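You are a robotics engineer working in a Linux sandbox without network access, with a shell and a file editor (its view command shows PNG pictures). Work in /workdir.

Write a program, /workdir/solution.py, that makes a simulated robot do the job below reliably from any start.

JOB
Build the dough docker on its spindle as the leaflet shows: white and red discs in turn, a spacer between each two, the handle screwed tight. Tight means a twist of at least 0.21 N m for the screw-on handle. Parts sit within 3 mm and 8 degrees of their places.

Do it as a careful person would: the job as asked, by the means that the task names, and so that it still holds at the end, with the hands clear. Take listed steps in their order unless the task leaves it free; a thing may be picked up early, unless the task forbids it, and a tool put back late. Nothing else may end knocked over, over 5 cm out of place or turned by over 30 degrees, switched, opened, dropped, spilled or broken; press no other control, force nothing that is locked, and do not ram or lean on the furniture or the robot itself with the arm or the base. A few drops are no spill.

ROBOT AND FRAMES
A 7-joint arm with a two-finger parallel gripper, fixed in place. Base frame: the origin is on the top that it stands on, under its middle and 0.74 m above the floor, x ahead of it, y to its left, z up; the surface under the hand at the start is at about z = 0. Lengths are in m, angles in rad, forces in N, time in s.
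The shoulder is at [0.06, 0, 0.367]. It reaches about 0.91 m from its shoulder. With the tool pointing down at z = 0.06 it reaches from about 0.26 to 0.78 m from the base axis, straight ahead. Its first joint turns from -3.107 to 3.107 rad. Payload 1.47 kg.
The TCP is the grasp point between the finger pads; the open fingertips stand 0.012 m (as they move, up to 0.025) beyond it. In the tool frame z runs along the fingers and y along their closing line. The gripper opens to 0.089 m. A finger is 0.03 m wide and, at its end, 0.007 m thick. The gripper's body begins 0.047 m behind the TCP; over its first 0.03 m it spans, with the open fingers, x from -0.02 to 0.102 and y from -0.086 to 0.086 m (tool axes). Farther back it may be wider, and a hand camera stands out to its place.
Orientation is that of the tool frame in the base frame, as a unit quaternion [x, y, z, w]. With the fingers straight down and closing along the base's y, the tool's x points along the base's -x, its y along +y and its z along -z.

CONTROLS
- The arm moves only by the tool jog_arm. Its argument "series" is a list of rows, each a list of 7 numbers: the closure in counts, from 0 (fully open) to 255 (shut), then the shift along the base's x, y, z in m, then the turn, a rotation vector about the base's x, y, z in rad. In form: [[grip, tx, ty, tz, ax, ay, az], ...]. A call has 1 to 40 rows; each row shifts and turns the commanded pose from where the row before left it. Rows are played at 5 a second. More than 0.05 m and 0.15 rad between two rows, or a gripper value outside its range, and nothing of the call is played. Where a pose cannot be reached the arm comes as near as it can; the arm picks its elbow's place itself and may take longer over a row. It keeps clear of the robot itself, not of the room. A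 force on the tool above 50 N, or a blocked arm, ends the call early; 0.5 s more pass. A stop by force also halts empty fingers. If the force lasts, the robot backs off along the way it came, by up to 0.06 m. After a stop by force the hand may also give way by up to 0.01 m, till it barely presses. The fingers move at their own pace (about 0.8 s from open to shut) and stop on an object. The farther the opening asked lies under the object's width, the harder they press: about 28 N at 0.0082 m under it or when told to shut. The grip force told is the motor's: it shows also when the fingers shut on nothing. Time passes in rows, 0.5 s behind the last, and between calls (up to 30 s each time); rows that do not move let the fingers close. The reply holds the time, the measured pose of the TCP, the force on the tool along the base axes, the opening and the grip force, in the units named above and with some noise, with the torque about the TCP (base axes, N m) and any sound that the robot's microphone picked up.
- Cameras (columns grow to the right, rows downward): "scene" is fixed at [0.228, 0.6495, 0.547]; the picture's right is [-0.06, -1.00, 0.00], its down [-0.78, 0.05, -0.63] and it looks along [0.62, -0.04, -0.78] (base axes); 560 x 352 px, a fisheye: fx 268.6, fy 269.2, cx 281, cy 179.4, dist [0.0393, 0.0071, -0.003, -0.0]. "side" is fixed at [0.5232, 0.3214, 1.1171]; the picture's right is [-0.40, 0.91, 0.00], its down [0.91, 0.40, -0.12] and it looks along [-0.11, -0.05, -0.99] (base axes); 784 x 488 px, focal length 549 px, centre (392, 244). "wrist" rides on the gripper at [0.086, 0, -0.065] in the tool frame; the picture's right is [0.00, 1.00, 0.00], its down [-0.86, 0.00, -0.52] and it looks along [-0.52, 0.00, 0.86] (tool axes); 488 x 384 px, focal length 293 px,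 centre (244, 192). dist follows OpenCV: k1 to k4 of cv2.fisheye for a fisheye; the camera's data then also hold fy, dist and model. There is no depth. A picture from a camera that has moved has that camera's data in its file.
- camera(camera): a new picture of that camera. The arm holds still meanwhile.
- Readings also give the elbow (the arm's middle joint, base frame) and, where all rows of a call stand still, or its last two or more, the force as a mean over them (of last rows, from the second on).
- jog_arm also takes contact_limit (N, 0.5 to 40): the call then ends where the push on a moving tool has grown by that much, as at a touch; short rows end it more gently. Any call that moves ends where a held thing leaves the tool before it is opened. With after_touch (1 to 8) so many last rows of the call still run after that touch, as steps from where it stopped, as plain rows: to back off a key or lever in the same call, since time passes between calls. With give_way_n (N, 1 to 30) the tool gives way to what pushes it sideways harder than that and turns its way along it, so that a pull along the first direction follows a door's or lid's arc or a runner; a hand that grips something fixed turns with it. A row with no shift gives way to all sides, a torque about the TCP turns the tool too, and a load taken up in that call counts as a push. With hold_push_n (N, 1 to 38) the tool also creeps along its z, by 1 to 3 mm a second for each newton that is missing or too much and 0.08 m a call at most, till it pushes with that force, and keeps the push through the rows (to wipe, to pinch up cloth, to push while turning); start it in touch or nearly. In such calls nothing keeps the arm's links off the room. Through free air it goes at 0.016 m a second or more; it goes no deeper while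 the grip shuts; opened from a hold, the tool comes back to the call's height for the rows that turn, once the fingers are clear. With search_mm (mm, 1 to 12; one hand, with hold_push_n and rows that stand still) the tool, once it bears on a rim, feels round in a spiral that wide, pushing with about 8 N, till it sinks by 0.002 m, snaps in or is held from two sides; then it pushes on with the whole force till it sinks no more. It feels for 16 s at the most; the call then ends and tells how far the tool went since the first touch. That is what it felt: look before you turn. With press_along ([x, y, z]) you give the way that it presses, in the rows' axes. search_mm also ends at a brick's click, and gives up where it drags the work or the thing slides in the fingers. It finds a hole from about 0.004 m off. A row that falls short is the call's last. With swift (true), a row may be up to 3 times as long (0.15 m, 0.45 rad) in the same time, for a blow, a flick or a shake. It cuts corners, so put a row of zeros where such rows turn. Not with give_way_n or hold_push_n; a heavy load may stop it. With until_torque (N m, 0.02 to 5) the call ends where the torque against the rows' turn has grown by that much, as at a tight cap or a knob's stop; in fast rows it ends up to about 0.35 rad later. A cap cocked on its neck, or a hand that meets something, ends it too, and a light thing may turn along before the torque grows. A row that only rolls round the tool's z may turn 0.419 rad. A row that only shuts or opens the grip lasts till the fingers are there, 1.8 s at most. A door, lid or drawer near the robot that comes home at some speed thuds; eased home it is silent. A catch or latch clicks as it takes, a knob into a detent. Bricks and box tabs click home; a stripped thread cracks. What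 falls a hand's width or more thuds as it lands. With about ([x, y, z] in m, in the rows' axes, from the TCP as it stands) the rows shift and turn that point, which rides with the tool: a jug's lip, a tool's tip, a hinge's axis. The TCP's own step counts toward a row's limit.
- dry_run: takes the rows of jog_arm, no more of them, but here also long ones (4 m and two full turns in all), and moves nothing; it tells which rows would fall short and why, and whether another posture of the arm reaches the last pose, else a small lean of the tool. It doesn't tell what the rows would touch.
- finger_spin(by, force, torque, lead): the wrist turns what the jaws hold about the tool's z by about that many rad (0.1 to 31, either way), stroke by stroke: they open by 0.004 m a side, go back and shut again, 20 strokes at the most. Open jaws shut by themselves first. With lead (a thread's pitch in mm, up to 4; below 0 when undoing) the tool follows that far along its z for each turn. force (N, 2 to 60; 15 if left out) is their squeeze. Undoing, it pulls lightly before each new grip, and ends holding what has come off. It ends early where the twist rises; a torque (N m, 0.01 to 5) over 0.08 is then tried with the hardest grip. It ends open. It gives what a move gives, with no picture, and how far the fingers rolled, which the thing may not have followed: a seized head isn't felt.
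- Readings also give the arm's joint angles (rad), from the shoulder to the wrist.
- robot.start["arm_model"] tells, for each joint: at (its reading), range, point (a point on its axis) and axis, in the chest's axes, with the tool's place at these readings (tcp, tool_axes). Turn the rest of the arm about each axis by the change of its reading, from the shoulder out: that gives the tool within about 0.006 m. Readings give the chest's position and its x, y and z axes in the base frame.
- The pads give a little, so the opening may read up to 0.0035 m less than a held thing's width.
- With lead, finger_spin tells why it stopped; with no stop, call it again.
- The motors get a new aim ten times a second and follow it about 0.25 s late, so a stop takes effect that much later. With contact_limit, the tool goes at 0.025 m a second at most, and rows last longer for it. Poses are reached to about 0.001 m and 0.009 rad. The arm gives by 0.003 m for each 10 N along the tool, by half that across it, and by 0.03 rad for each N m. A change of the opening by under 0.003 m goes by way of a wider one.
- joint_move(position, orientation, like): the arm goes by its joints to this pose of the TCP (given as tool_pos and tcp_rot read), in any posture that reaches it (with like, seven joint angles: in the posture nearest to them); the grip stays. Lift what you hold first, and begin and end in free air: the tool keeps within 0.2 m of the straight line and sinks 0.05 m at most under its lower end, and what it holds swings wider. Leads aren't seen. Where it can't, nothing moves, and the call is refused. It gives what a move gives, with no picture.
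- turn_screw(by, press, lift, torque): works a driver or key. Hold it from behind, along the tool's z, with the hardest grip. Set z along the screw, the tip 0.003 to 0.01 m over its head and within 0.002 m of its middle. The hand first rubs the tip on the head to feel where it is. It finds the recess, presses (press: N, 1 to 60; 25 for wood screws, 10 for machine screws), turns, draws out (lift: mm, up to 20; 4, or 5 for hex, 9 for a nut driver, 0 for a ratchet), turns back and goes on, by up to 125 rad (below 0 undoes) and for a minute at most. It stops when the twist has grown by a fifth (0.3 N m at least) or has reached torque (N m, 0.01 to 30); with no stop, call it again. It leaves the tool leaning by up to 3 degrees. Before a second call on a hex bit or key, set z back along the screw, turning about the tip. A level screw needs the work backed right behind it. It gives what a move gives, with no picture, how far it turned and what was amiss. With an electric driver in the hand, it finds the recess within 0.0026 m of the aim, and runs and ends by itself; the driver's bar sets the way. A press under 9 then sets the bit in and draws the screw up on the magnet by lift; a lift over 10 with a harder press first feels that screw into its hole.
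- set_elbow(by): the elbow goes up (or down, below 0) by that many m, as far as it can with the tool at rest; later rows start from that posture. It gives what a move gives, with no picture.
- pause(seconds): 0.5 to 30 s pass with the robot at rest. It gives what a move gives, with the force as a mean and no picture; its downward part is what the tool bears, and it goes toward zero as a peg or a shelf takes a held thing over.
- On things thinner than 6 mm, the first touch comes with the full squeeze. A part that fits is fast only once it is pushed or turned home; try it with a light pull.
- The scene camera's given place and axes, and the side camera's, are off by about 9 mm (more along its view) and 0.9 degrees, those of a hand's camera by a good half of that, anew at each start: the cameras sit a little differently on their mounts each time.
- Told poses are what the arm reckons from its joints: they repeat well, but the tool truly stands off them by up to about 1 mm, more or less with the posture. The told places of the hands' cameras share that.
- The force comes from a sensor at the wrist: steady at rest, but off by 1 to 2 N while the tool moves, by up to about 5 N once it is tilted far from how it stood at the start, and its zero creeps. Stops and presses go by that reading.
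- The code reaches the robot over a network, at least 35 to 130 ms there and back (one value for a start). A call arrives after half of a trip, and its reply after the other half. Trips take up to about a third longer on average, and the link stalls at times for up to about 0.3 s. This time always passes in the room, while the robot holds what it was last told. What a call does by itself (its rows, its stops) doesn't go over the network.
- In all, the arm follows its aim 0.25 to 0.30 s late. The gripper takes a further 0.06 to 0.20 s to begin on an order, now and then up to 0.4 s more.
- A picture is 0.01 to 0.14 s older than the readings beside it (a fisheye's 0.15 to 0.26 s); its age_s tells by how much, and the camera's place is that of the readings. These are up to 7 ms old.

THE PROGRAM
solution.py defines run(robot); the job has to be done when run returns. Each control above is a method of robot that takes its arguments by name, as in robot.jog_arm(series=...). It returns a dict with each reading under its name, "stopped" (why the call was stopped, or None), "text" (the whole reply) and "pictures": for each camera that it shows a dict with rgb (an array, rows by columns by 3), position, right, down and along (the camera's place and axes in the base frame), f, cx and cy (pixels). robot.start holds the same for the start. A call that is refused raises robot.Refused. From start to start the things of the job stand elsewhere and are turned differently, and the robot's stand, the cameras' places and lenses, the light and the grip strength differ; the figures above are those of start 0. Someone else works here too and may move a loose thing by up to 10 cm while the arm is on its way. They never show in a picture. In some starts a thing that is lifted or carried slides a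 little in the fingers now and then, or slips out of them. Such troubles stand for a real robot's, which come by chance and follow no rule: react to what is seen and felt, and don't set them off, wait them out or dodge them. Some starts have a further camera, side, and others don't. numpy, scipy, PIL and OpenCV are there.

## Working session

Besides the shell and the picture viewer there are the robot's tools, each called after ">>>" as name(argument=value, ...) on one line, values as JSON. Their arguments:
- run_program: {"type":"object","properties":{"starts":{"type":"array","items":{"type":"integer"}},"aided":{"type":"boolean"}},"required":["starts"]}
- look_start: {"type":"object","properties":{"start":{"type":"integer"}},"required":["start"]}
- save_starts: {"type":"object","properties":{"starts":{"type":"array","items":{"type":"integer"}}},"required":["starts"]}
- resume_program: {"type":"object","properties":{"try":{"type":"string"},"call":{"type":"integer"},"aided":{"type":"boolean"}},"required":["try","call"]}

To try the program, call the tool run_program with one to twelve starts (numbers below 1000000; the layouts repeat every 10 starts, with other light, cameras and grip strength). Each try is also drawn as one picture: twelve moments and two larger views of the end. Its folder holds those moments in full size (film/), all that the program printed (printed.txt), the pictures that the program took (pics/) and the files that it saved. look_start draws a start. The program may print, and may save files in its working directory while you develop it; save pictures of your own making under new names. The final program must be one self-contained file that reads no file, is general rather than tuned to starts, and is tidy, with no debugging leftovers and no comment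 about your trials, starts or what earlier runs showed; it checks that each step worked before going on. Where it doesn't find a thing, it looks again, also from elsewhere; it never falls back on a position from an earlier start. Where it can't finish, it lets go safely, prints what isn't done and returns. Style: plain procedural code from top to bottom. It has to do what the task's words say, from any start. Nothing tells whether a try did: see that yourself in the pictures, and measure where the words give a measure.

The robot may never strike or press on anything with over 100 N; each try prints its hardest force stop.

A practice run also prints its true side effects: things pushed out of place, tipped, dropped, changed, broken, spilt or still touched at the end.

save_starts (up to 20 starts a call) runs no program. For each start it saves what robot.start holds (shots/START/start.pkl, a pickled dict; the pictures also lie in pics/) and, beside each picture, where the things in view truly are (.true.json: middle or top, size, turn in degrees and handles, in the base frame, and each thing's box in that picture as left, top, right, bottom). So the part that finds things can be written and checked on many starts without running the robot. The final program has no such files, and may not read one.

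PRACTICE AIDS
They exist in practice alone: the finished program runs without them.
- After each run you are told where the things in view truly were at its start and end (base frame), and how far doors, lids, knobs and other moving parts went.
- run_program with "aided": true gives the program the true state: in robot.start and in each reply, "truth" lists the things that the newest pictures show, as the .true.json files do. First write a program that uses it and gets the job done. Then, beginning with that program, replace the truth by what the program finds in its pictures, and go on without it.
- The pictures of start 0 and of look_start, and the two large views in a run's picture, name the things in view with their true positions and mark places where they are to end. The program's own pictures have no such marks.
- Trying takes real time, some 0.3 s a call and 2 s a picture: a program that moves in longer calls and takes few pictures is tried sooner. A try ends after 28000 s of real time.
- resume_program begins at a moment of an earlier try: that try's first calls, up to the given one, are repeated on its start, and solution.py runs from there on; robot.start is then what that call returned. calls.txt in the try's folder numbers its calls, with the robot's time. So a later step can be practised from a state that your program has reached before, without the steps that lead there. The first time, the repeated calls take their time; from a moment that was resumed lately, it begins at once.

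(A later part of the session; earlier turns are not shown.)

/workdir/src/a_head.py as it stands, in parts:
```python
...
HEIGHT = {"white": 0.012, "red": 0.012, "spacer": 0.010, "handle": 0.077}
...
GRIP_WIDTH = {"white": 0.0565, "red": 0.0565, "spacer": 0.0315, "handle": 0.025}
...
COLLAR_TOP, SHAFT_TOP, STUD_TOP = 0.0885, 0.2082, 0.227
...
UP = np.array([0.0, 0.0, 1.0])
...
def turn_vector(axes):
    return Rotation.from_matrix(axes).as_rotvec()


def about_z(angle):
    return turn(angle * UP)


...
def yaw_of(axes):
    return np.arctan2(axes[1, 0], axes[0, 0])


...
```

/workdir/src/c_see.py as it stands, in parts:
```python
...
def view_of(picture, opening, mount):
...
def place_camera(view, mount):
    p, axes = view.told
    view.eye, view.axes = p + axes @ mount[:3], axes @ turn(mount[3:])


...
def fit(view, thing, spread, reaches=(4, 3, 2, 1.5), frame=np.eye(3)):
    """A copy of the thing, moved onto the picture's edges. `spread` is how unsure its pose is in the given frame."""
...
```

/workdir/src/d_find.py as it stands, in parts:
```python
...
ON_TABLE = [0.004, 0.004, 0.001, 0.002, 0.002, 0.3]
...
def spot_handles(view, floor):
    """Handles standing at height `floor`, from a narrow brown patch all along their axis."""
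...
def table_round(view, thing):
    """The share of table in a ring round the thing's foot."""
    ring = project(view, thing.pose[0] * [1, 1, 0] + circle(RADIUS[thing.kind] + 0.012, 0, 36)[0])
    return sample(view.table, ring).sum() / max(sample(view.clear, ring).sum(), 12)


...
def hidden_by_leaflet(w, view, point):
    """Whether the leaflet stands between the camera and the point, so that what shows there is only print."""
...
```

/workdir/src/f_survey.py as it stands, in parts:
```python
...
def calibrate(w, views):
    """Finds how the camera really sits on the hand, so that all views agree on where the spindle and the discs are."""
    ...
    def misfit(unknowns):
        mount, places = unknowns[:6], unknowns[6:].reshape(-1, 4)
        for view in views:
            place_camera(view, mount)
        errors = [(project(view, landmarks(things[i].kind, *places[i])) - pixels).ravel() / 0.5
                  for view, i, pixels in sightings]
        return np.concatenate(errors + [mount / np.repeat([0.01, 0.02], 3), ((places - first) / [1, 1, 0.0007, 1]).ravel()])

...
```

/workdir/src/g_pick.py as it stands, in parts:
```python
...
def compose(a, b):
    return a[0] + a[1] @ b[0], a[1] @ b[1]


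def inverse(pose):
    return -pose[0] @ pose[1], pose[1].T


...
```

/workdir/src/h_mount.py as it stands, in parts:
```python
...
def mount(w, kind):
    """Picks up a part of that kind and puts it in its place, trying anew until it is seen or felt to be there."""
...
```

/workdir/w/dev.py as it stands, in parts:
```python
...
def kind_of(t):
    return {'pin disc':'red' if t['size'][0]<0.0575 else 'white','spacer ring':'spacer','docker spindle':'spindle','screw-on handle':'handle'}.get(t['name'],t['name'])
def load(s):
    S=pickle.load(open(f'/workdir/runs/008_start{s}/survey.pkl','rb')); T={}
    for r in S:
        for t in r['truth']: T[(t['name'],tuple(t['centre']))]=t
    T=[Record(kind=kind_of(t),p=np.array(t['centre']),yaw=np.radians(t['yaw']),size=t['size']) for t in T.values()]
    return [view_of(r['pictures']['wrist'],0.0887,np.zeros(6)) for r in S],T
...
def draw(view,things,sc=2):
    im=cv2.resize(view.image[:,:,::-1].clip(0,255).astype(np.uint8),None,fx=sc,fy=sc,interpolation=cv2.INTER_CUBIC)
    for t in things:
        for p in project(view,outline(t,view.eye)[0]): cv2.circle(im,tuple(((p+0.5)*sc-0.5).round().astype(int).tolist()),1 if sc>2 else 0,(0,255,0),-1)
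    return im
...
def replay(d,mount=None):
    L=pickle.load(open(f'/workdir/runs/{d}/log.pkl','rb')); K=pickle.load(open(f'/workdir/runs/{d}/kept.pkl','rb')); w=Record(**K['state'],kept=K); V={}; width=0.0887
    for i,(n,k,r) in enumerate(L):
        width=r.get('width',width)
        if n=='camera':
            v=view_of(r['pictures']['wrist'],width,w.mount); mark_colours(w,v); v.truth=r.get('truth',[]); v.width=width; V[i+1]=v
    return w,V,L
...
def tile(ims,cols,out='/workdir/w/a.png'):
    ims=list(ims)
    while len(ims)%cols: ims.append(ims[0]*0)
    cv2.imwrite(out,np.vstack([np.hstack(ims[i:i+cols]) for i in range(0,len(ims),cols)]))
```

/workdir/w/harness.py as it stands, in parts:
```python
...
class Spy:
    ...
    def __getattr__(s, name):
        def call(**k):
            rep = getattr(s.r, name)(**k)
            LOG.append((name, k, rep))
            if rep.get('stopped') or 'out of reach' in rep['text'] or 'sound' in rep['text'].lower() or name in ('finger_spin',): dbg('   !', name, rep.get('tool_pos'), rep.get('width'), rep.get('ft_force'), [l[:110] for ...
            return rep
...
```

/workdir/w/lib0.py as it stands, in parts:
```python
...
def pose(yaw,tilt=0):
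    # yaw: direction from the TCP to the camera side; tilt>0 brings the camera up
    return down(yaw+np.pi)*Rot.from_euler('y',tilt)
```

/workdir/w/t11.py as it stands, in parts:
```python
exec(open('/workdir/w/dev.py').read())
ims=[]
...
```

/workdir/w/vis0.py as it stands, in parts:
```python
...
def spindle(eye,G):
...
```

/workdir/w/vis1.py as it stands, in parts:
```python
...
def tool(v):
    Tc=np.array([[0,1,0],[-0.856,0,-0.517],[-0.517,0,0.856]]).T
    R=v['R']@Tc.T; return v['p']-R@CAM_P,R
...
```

```bash
cd /workdir && cat > w/t12.py <<'E'
exec(open('/workdir/w/dev.py').read())
import inspect
def pose_of(r): return np.array(r['tool_pos']),Rotation.from_quat(r['tcp_rot']).as_matrix()
src=open('/workdir/src/f_survey.py').read()
ZP=sys.argv[1]; exec(src.replace('[1, 1, 0.0007, 1]','[1, 1, %s, 1]'%ZP)); dbg=lambda *a:None
for d in sys.argv[2:]:
    w,V,L=replay(d); ids=sorted(V); w.mount0=w.mount.copy()
    calibrate(w,[V[i] for i in ids[:9]])
    for v in V.values(): place_camera(v,w.mount)
    R=[]
    for k,h in w.kept.items():
        if not k.startswith('held') or h.kind=='handle': continue
        i=int(k[5:]); j=ids[ids.index(i)-1]
        cl=[n for n in range(j,i) if L[n][0]=='jog_arm' and L[n][1]['series'][0][0]==255 and L[n-1][2].get('width',0)>GRIP_WIDTH[h.kind]+0.008]
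        if not cl: continue
        tcp=pose_of(L[cl[0]][2]); p,ax=compose(tcp,h.pose)
        g=Record(kind=h.kind,pose=(np.r_[p[:2],HEIGHT[h.kind]/2],about_z(yaw_of(ax))))
        f=fit(V[j],g,[0.004,0.004,0.00005,0.001,0.001,0.3]); hp=compose(inverse(tcp),f.pose); y0=hp[0][1]; hp=(hp[0]*[1,0,1],h.pose[1])
        v=V[i]; g=Record(kind=h.kind,pose=compose(v.tool,hp))
        a=fit(v,g,[0.002,0.001,0.00005,0.002,0.002,0.01],(5,3,2,1.5),v.tool[1]); b=fit(v,g,[0.003,0.001,0.003,0.002,0.002,0.01],(5,3,2,1.5),v.tool[1])
        da,db=[(compose(inverse(v.tool),x.pose)[0]-hp[0])*1000 for x in (a,b)]
        s=Record(**vars(w.spindle)); s.stack_top=[w.kept[x] for x in w.kept if x.startswith('w_') and int(x[2:])<i][-1]['spindle'].stack_top
        S=[]
        for tilt in (0.002,0.03):
            m=fit(v,s,[0.003,0.003,0.00005,tilt,tilt,0.03]); S+=list(((m.pose[0]+m.pose[1][:,2]*SHAFT_TOP-s.pose[0]-SHAFT_TOP*UP)@v.tool[1])[:2]*1000)
        if a.score>0.5: R.append([h.kind=='spacer',y0*1000,da[0],da[1],db[0],db[2],*S])
    R=np.array(R); T=[t['centre'] for v in V.values() for t in v.truth if 'spindle' in t['name']][0]
    print(d,'dmount',((w.mount-w.mount0)*1000).round(1),'spindle-truth',((w.spindle.pose[0]-[T[0],T[1],0])*1000).round(1))
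    for sp in (0,1): print('   ','spacer' if sp else 'disc  ',int((R[:,0]==sp).sum()),np.median(R[R[:,0]==sp,1:],0).round(2),'sd',R[R[:,0]==sp,1:].std(0).round(1))
E
echo "cols: y0 | dx dy (z tight) | dx dz (free) | spindle x y (rigid) | x y (free tilt)"; (python w/t12.py 0.0002 013_start10 013_start11 013_start12 > w/o1.txt & python w/t12.py 0.0002 013_start14 013_start15 013_start19 > w/o2.txt; wait); cat w/o1.txt w/o2.txt
```

```text
cols: y0 | dx dy (z tight) | dx dz (free) | spindle x y (rigid) | x y (free tilt)
013_start10 dmount [-0.1  0.2 -0.2  0.3  0.2  0. ] spindle-truth [ 0.5  0.5 -0.4]
    disc   6 [-0.05 -0.9  -0.33 -1.02  0.14 -0.51  0.11 -0.58  0.15] sd [0.2 0.2 0.  0.5 0.4 0.2 0.4 0.2 0.4]
    spacer 5 [-0.03 -1.26 -0.29 -1.63  0.42 -0.31  0.26 -0.32  0.26] sd [0.2 0.4 0.1 0.4 0.3 0.5 0.2 0.5 0.2]
013_start11 dmount [ 0.2  0.  -0.3 -0.2 -0.8 -0.3] spindle-truth [ 0.1  0.1 -0.1]
    disc   6 [-0.01 -0.78  0.03 -0.73 -0.07  0.33  0.09  0.24  0.08] sd [0.2 0.2 0.1 0.3 0.3 0.4 0.2 0.4 0.2]
    spacer 5 [ 0.14 -0.7   0.02 -0.97  0.28  0.15 -0.    0.12  0.02] sd [0.3 0.4 0.  0.3 0.2 0.3 0.2 0.3 0.2]
013_start12 dmount [-0.   0.  -0.1  0.   0.1  0.1] spindle-truth [ 0.3 -0.5 -0.1]
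    disc   6 [ 0.08 -0.65  0.31 -0.52 -0.23  0.22  0.31  0.23  0.31] sd [0.1 0.5 0.  0.5 0.6 0.2 0.1 0.2 0.1]
    spacer 6 [ 0.26 -1.23  0.33 -0.9  -0.09  0.24  0.26  0.22  0.27] sd [0.3 0.3 0.  0.5 0.3 0.1 0.1 0.2 0.1]
013_start14 dmount [ 0.   0.3 -0.3  0.5 -0.  -0.1] spindle-truth [ 1.2  0.3 -0.2]
    disc   5 [-0.07 -1.57  0.3  -1.   -0.57 -0.04 -0.08 -0.11 -0.05] sd [0.3 0.2 0.1 0.4 0.4 0.1 0.2 0.2 0.2]
    spacer 5 [-0.1  -1.29  0.22 -1.   -0.34 -0.09 -0.13 -0.13 -0.14] sd [0.2 0.3 0.  0.3 0.4 0.1 0.1 0.2 0.1]
013_start15 dmount [ 0.   0.1 -0.1  0.3 -0.  -0. ] spindle-truth [ 0.4  0.9 -0. ]
    disc   4 [ 0.04 -1.7  -0.06 -1.64 -0.06 -0.2  -0.23 -0.22 -0.21] sd [0.1 0.5 0.  0.6 0.2 0.1 0.3 0.1 0.4]
    spacer 4 [-0.21 -1.5  -0.06 -1.39  0.07 -0.18 -0.34 -0.28 -0.34] sd [0.3 0.2 0.  0.3 0.2 0.3 0.2 0.4 0.2]
013_start19 dmount [ 0.   0.2 -0.4  0.3  0.  -0.1] spindle-truth [ 0.9 -0.3 -0.2]
    disc   6 [ 0.29 -1.2  -0.2  -0.16 -0.7  -0.45 -0.37 -0.59 -0.39] sd [0.2 0.5 0.  0.5 0.3 0.1 0.2 0.2 0.2]
    spacer 5 [-0.02 -0.71 -0.23 -0.33 -0.44 -0.17 -0.55 -0.25 -0.58] sd [0.3 0.3 0.  0.4 0.1 0.1 0.3 0.2 0.3]
```

```bash
cd /workdir && python - <<'E'
exec(open('/workdir/w/dev.py').read())
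def pose_of(r): return np.array(r['tool_pos']),Rotation.from_quat(r['tcp_rot']).as_matrix()
for s in (10,11,12,14,15,19):
    d=f'013_start{s}'; L=pickle.load(open(f'runs/{d}/log.pkl','rb')); K=pickle.load(open(f'runs/{d}/kept.pkl','rb')); R=[];C=[];Z=[]
    for k,h in K.items():
        if not k.startswith('held') or h.kind=='handle': continue
        i=int(k[5:]); r=L[i-2][2]
        if 'tool_pos' not in r: continue
        tcp=pose_of(r); g=compose(tcp,h.pose); T=[np.array(t['centre']) for t in L[i-1][2]['truth'] if np.linalg.norm(np.array(t['centre'])-g[0])<0.004]
        v=view_of(L[i-1][2]['pictures']['wrist'],0.05,np.zeros(6)); C.append(np.r_[(v.tool[0]-tcp[0])@tcp[1]*1000,turn_vector(tcp[1].T@v.tool[1])*1000])
        if T: R.append((T[0]-g[0])@tcp[1]*1000); Z.append(T[0][2]-g[0][2])
    print(s,len(R),'true-kin',np.mean(R,0).round(2),np.std(R,0).round(2),'view.tool - tcp',np.mean(C,0).round(2),np.std(C,0).round(2))
E
```

```text
10 12 true-kin [ 0.22 -0.45 -0.69] [0.68 0.42 0.4 ] view.tool - tcp [ 0.64  0.15  0.53  0.89 -0.27 -0.51] [0.3  0.26 0.17 0.84 1.11 0.74]
11 11 true-kin [ 0.26 -0.09 -0.69] [0.45 0.29 0.64] view.tool - tcp [ 0.52 -0.16  0.52  0.38 -0.68 -1.53] [0.39 0.17 0.17 0.72 0.79 0.73]
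12 14 true-kin [-0.3   0.42 -1.04] [0.61 0.48 0.75] view.tool - tcp [ 0.4   0.52  0.68  0.48  0.56 -0.12] [0.25 0.31 0.16 0.84 1.14 1.08]
14 11 true-kin [-0.27 -0.65 -1.06] [0.49 0.49 0.31] view.tool - tcp [ 0.69  0.03  0.66 -0.56 -0.2   1.68] [0.31 0.36 0.15 0.99 0.89 0.88]
15 10 true-kin [-0.28 -0.08 -0.8 ] [0.34 0.27 0.52] view.tool - tcp [0.47 0.16 0.67 0.08 0.56 0.18] [0.25 0.43 0.12 1.07 1.39 0.85]
19 11 true-kin [ 0.3   0.05 -0.69] [0.57 0.31 0.59] view.tool - tcp [-0.12  0.35  0.61 -0.83 -0.36 -0.11] [0.36 0.23 0.18 0.83 1.03 1.63]
```

```bash
cd /workdir && python - <<'E'
exec(open('/workdir/w/dev.py').read())
def pose_of(r): return np.array(r['tool_pos']),Rotation.from_quat(r['tcp_rot']).as_matrix()
for f in sorted(glob.glob('shots/*/start.pkl'))[:12]:
    r=pickle.load(open(f,'rb')); pic=r['pictures']['wrist']; t=pose_of(r)
    c=compose(inverse(t),(np.array(pic['position']),np.c_[pic['right'],pic['down'],pic['along']]))
    print(f,r['tcp_rot'],c[0]*1000,c[1][:,2],pic['f'],pic['rgb'].shape)
print({k:v for k,v in pic.items() if k!='rgb'})
L=pickle.load(open('runs/013_start19/log.pkl','rb')); print([k for k in L[27][2]], L[27][0], [ (n,list(r)) for n,k,r in L if n=='camera'][0])
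E
```

```text
shots/0/start.pkl [0.0, 1.0, 0.0, 0.0] [ 87.    0.2 -64.4] [-0.5169  0.0012  0.856 ] 293.3 (384, 488, 3)
shots/1/start.pkl [0.0, 1.0, 0.0, 0.0] [ 87.1   0.2 -64.5] [-0.5177 -0.0003  0.8556] 293.3 (384, 488, 3)
shots/10/start.pkl [0.001, 1.0, 0.0, 0.0] [ 85.9002   0.0282 -64.6   ] [-0.5159  0.0017  0.8566] 293.3 (384, 488, 3)
shots/11/start.pkl [0.0, 1.0, 0.001, 0.0] [ 86.1     -0.3712 -64.4009] [-0.5171  0.0012  0.856 ] 293.3 (384, 488, 3)
shots/12/start.pkl [0.0, 1.0, 0.0, 0.0] [ 86.7  -0.1 -64.3] [-0.5173 -0.0007  0.8558] 293.3 (384, 488, 3)
shots/13/start.pkl [0.0, 1.0, -0.001, -0.001] [ 86.8288  -0.2288 -64.3261] [-0.5176 -0.0008  0.8556] 293.3 (384, 488, 3)
shots/14/start.pkl [0.001, 1.0, 0.0, 0.0] [ 86.4012   0.5272 -64.5   ] [-0.5182 -0.0009  0.8552] 293.3 (384, 488, 3)
shots/15/start.pkl [0.0, 1.0, 0.0, 0.0] [ 86.    0.2 -64.2] [-0.5172  0.0016  0.8558] 293.3 (384, 488, 3)
shots/16/start.pkl [0.001, 1.0, 0.003, 0.001] [ 85.7706  -0.2859 -64.374 ] [-0.5162  0.0004  0.8565] 293.3 (384, 488, 3)
shots/17/start.pkl [0.0, 1.0, 0.0, 0.0] [ 86.    0.  -64.2] [-0.5171 -0.0003  0.856 ] 293.3 (384, 488, 3)
shots/18/start.pkl [0.0, 1.0, 0.0, 0.0] [ 86.9   0.4 -64.1] [-0.5166 -0.0014  0.8563] 293.3 (384, 488, 3)
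shots/19/start.pkl [0.0, 1.0, 0.0, 0.0] [ 86.   -0.2 -64.5] [-0.5176  0.0002  0.8556] 293.3 (384, 488, 3)
{'position': array([0.0551, 0.4972, 0.3901]), 'right': array([0.0003, 1.    , 0.0004]), 'down': array([ 0.8556, -0.0006,  0.5176]), 'along': array([ 0.5176,  0.0002, -0.8556]), 'f': 293.3, 'cx': 244.0, 'cy': 192.0, 'age_s': 0.105}
['stopped', 'text', 'clock', 'tool_pos', 'tcp_rot', 'ft_force', 'ft_torque', 'width', 'grasp_force', 'joint angles', 'elbow', "joints allow a turn about the tool's z of", 'chest position', 'chest axes', 'truth', 'pictures'] jog_arm ('camera', ['stopped', 'text', 'taken', 'truth', 'pictures'])
```

```bash
cd /workdir && python - <<'E'
exec(open('/workdir/w/dev.py').read())
def pose_of(r): return np.array(r['tool_pos']),Rotation.from_quat(r['tcp_rot']).as_matrix()
for s in (10,11,12,14,15,19):
    L=pickle.load(open(f'runs/013_start{s}/log.pkl','rb')); A=[];B=[];Q=[]
    for i,(n,k,r) in enumerate(L):
        if n=='camera' and 'tool_pos' in L[i-1][2]:
            t=pose_of(L[i-1][2]); pic=r['pictures']['wrist']; v=view_of(pic,0.05,np.zeros(6)); R=v.tool[1]
            A.append(np.c_[R,np.eye(3)]); B.append(pic['position']-t[0]); Q.append(turn_vector(t[1]@R.T))
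    A=np.vstack(A);B=np.concatenate(B)
    x=np.linalg.lstsq(A,B,rcond=None)[0]; x0=np.linalg.lstsq(A[:,:3],B,rcond=None)[0]
    print(s,(x*1000).round(2),((A@x-B).reshape(-1,3).std(0)*1000).round(2),'| tool only',(x0*1000).round(2),((A[:,:3]@x0-B).reshape(-1,3).std(0)*1000).round(2),'rot',(np.mean(Q,0)*1000).round(1),(np.std(Q,0)*1000).round(1))
E
```

```text
10 [ 86.37   0.03 -64.87   0.4    0.18  -0.44] [0.19 0.19 0.21] | tool only [ 86.63   0.12 -64.41] [0.23 0.24 0.24] rot [-0.6 -1.  -0.3] [0.8 0.9 0.8]
11 [ 86.26   0.09 -64.77   0.33  -0.22  -0.29] [0.16 0.17 0.16] | tool only [ 86.45  -0.08 -64.45] [0.23 0.19 0.18] rot [-0.7 -0.1 -1.3] [0.7 0.7 0.8]
12 [ 86.2   -0.   -64.55  -0.5   -0.42  -0.25] [0.21 0.23 0.2 ] | tool only [ 86.33   0.51 -64.29] [0.28 0.33 0.2 ] rot [ 0.6  0.3 -0.1] [0.9 0.9 0.9]
14 [ 86.31  -0.15 -64.53   0.21   0.48  -0.19] [0.23 0.22 0.16] | tool only [ 86.71  -0.12 -64.32] [0.28 0.29 0.17] rot [0.3 1.  1.8] [0.8 0.9 0.8]
15 [ 86.29  -0.01 -64.6    0.45   0.37  -0.25] [0.19 0.15 0.19] | tool only [ 86.53   0.24 -64.27] [0.26 0.26 0.21] rot [-1.3 -0.1  0.2] [0.7 0.8 0.9]
19 [ 86.32  -0.02 -64.72   0.48  -0.35  -0.33] [0.19 0.17 0.2 ] | tool only [ 86.05   0.37 -64.43] [0.3  0.26 0.21] rot [-0.   0.9 -0.2] [0.9 0.8 1.1]
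```

```bash
cd /workdir && cat > w/t13.py <<'E'
exec(open('/workdir/w/dev.py').read())
def pose_of(r): return np.array(r['tool_pos']),Rotation.from_quat(r['tcp_rot']).as_matrix()
for d in sys.argv[1:]:
    L=pickle.load(open(f'runs/{d}/log.pkl','rb')); seq=[]; n_all=0
    for i,(n,k,r) in enumerate(L):
        if n!='jog_arm': continue
        shut=k['series'][0][0]==255 and r['width']>0.01
        if shut:
            t=pose_of(r); T=sorted(r['truth'],key=lambda x:np.linalg.norm(np.array(x['centre'])-t[0]-0.02*t[1][:,2]))
            if T and np.linalg.norm(np.array(T[0]['centre'])-t[0])<0.05 and 'contact_limit' not in k: seq.append((i+1,kind_of(T[0]),(np.array(T[0]['centre'])-t[0])@t[1]*1000,T[0].get('tilt'),r['width']))
        if (not shut or 'contact_limit' in k) and seq:
            P=np.array([s[2] for s in seq]); n_all+=1
            if np.ptp(P,axis=0).max()>1.9 or max(s[3] for s in seq)>2: print(d[-2:],seq[0][1],' | '.join('%d %s t%s w%.1f'%(s[0],s[2].round(0).astype(int).tolist(),s[3],s[4]*1000) for s in seq[:5]))
            seq=[]
E
python w/t13.py 013_start12 013_start14 013_start15 011_start7 013_start11 013_start19 | cut -c1-200
```

```text
12 white 26 [0, 1, 16] t0 w56.4 | 27 [0, 1, 17] t0 w56.4 | 28 [0, 0, 13] t10 w55.5 | 30 [0, 0, 13] t14 w55.5
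12 red 70 [1, 1, 17] t0 w56.4 | 71 [0, 1, 17] t0 w56.4 | 72 [0, 1, 14] t9 w56.1 | 74 [0, 1, 14] t8 w56.1
12 white 129 [1, 1, 16] t1 w56.4 | 130 [0, 0, 14] t4 w56.4 | 131 [1, 0, 14] t4 w56.4 | 133 [1, 1, 14] t13 w56.4
12 spacer 188 [0, -1, 22] t0 w31.6 | 189 [1, 0, 22] t0 w31.6 | 190 [1, 1, 21] t0 w31.6 | 192 [0, 1, 21] t0 w31.6
12 spacer 196 [0, 1, 21] t9 w31.6
12 spacer 200 [0, 0, 20] t25 w31.6
12 spacer 204 [1, 0, 20] t26 w31.3
12 spacer 208 [0, 1, 20] t25 w31.3
12 spacer 212 [0, 1, 20] t27 w31.3
12 spacer 216 [0, 0, 20] t27 w31.3
12 spacer 220 [0, 0, 20] t28 w31.3 | 221 [0, 1, 20] t27 w31.3 | 222 [1, 1, 20] t28 w31.3 | 224 [0, 0, 21] t7 w31.3
12 spacer 228 [1, 0, 20] t9 w31.3
12 spacer 232 [0, 0, 20] t12 w31.3
12 spacer 236 [2, 0, 19] t24 w30.7
12 spacer 240 [0, 1, 20] t25 w30.7
12 spacer 244 [1, 1, 19] t26 w30.7
12 spacer 248 [1, 1, 19] t27 w30.7
12 spacer 252 [1, 0, 19] t27 w30.7 | 253 [1, 1, 20] t27 w30.7 | 254 [1, 1, 20] t27 w30.7
12 red 322 [1, 1, 16] t1 w56.4 | 323 [1, 1, 15] t1 w56.4 | 324 [0, 1, 18] t1 w56.4 | 326 [-1, 0, 17] t0 w56.4
14 white 26 [0, -1, 17] t0 w56.4 | 27 [0, 0, 17] t0 w56.4 | 28 [0, -1, 15] t3 w56.4 | 30 [1, -1, 16] t0 w56.4
15 spacer 100 [0, 0, 21] t0 w30.9 | 101 [-1, 0, 21] t0 w30.9 | 102 [-1, 0, 18] t0 w30.9 | 104 [-1, 0, 18] t13 w30.9
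15 spacer 108 [-1, 0, 18] t13 w30.9
15 spacer 112 [0, 0, 18] t13 w30.9
15 spacer 116 [0, 0, 18] t13 w30.9
15 spacer 120 [-1, 0, 19] t13 w30.9
15 spacer 124 [-1, 1, 19] t13 w30.9
15 spacer 128 [-1, 0, 18] t12 w30.9
15 spacer 132 [0, 0, 18] t13 w30.9 | 133 [0, 0, 18] t13 w30.9 | 134 [-1, 0, 18] t13 w30.9 | 136 [-1, 0, 18] t1 w30.9
15 white 185 [3, 0, 19] t0 w56.5 | 186 [2, 0, 19] t1 w56.5 | 187 [2, 0, 18] t3 w56.5 | 189 [2, 0, 19] t1 w56.5
t7 red 130 [1, 0, 17] t0 w56.3 | 131 [2, 0, 17] t0 w56.3 | 132 [0, 0, 15] t3 w56.3 | 134 [1, 0, 15] t0 w56.3
t7 white 162 [-6, 0, 19] t0 w56.3 | 163 [-8, 1, 22] t14 w56.3 | 164 [-8, 0, 22] t14 w56.3 | 166 [-8, 0, 23] t2 w56.3
t7 handle 210 [3, 0, 22] t0 w25.9 | 211 [2, 0, 22] t0 w25.9 | 212 [3, 0, 26] t0 w25.9
t7 handle 222 [0, 0, 22] t0 w25.9 | 223 [0, 1, 23] t0 w25.9 | 224 [0, 0, 23] t0 w25.9 | 226 [-1, 0, 23] t3 w25.9
11 spacer 123 [1, 0, 20] t5 w30.8
11 spacer 127 [0, 0, 20] t7 w30.8
```

```bash
cd /workdir && cat > w/t11.py <<'E'
exec(open('/workdir/w/dev.py').read())
w,V,L=replay('013_start15'); v=V[244]
g=Record(kind='handle',pose=(np.array([0.2855,0.7578,0.0387]),np.eye(3))); f=fit(v,g,ON_TABLE); print(f.pose[0],f.score,f.share,table_round(v,f),[(x.pose[0],x.score) for x in spot_handles(v,0.0)],hidden_by_leaflet(w,v,f.pose[0]))
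m=np.dstack([v.table*255,v.brown*255,v.clear*80]).astype(np.uint8)
tile([draw(v,[f],1),m],2)
E
python w/t11.py
```

```text
[0.2857 0.7582 0.0395] 0.4124228268960555 1.0 0.9444444 [] False
```

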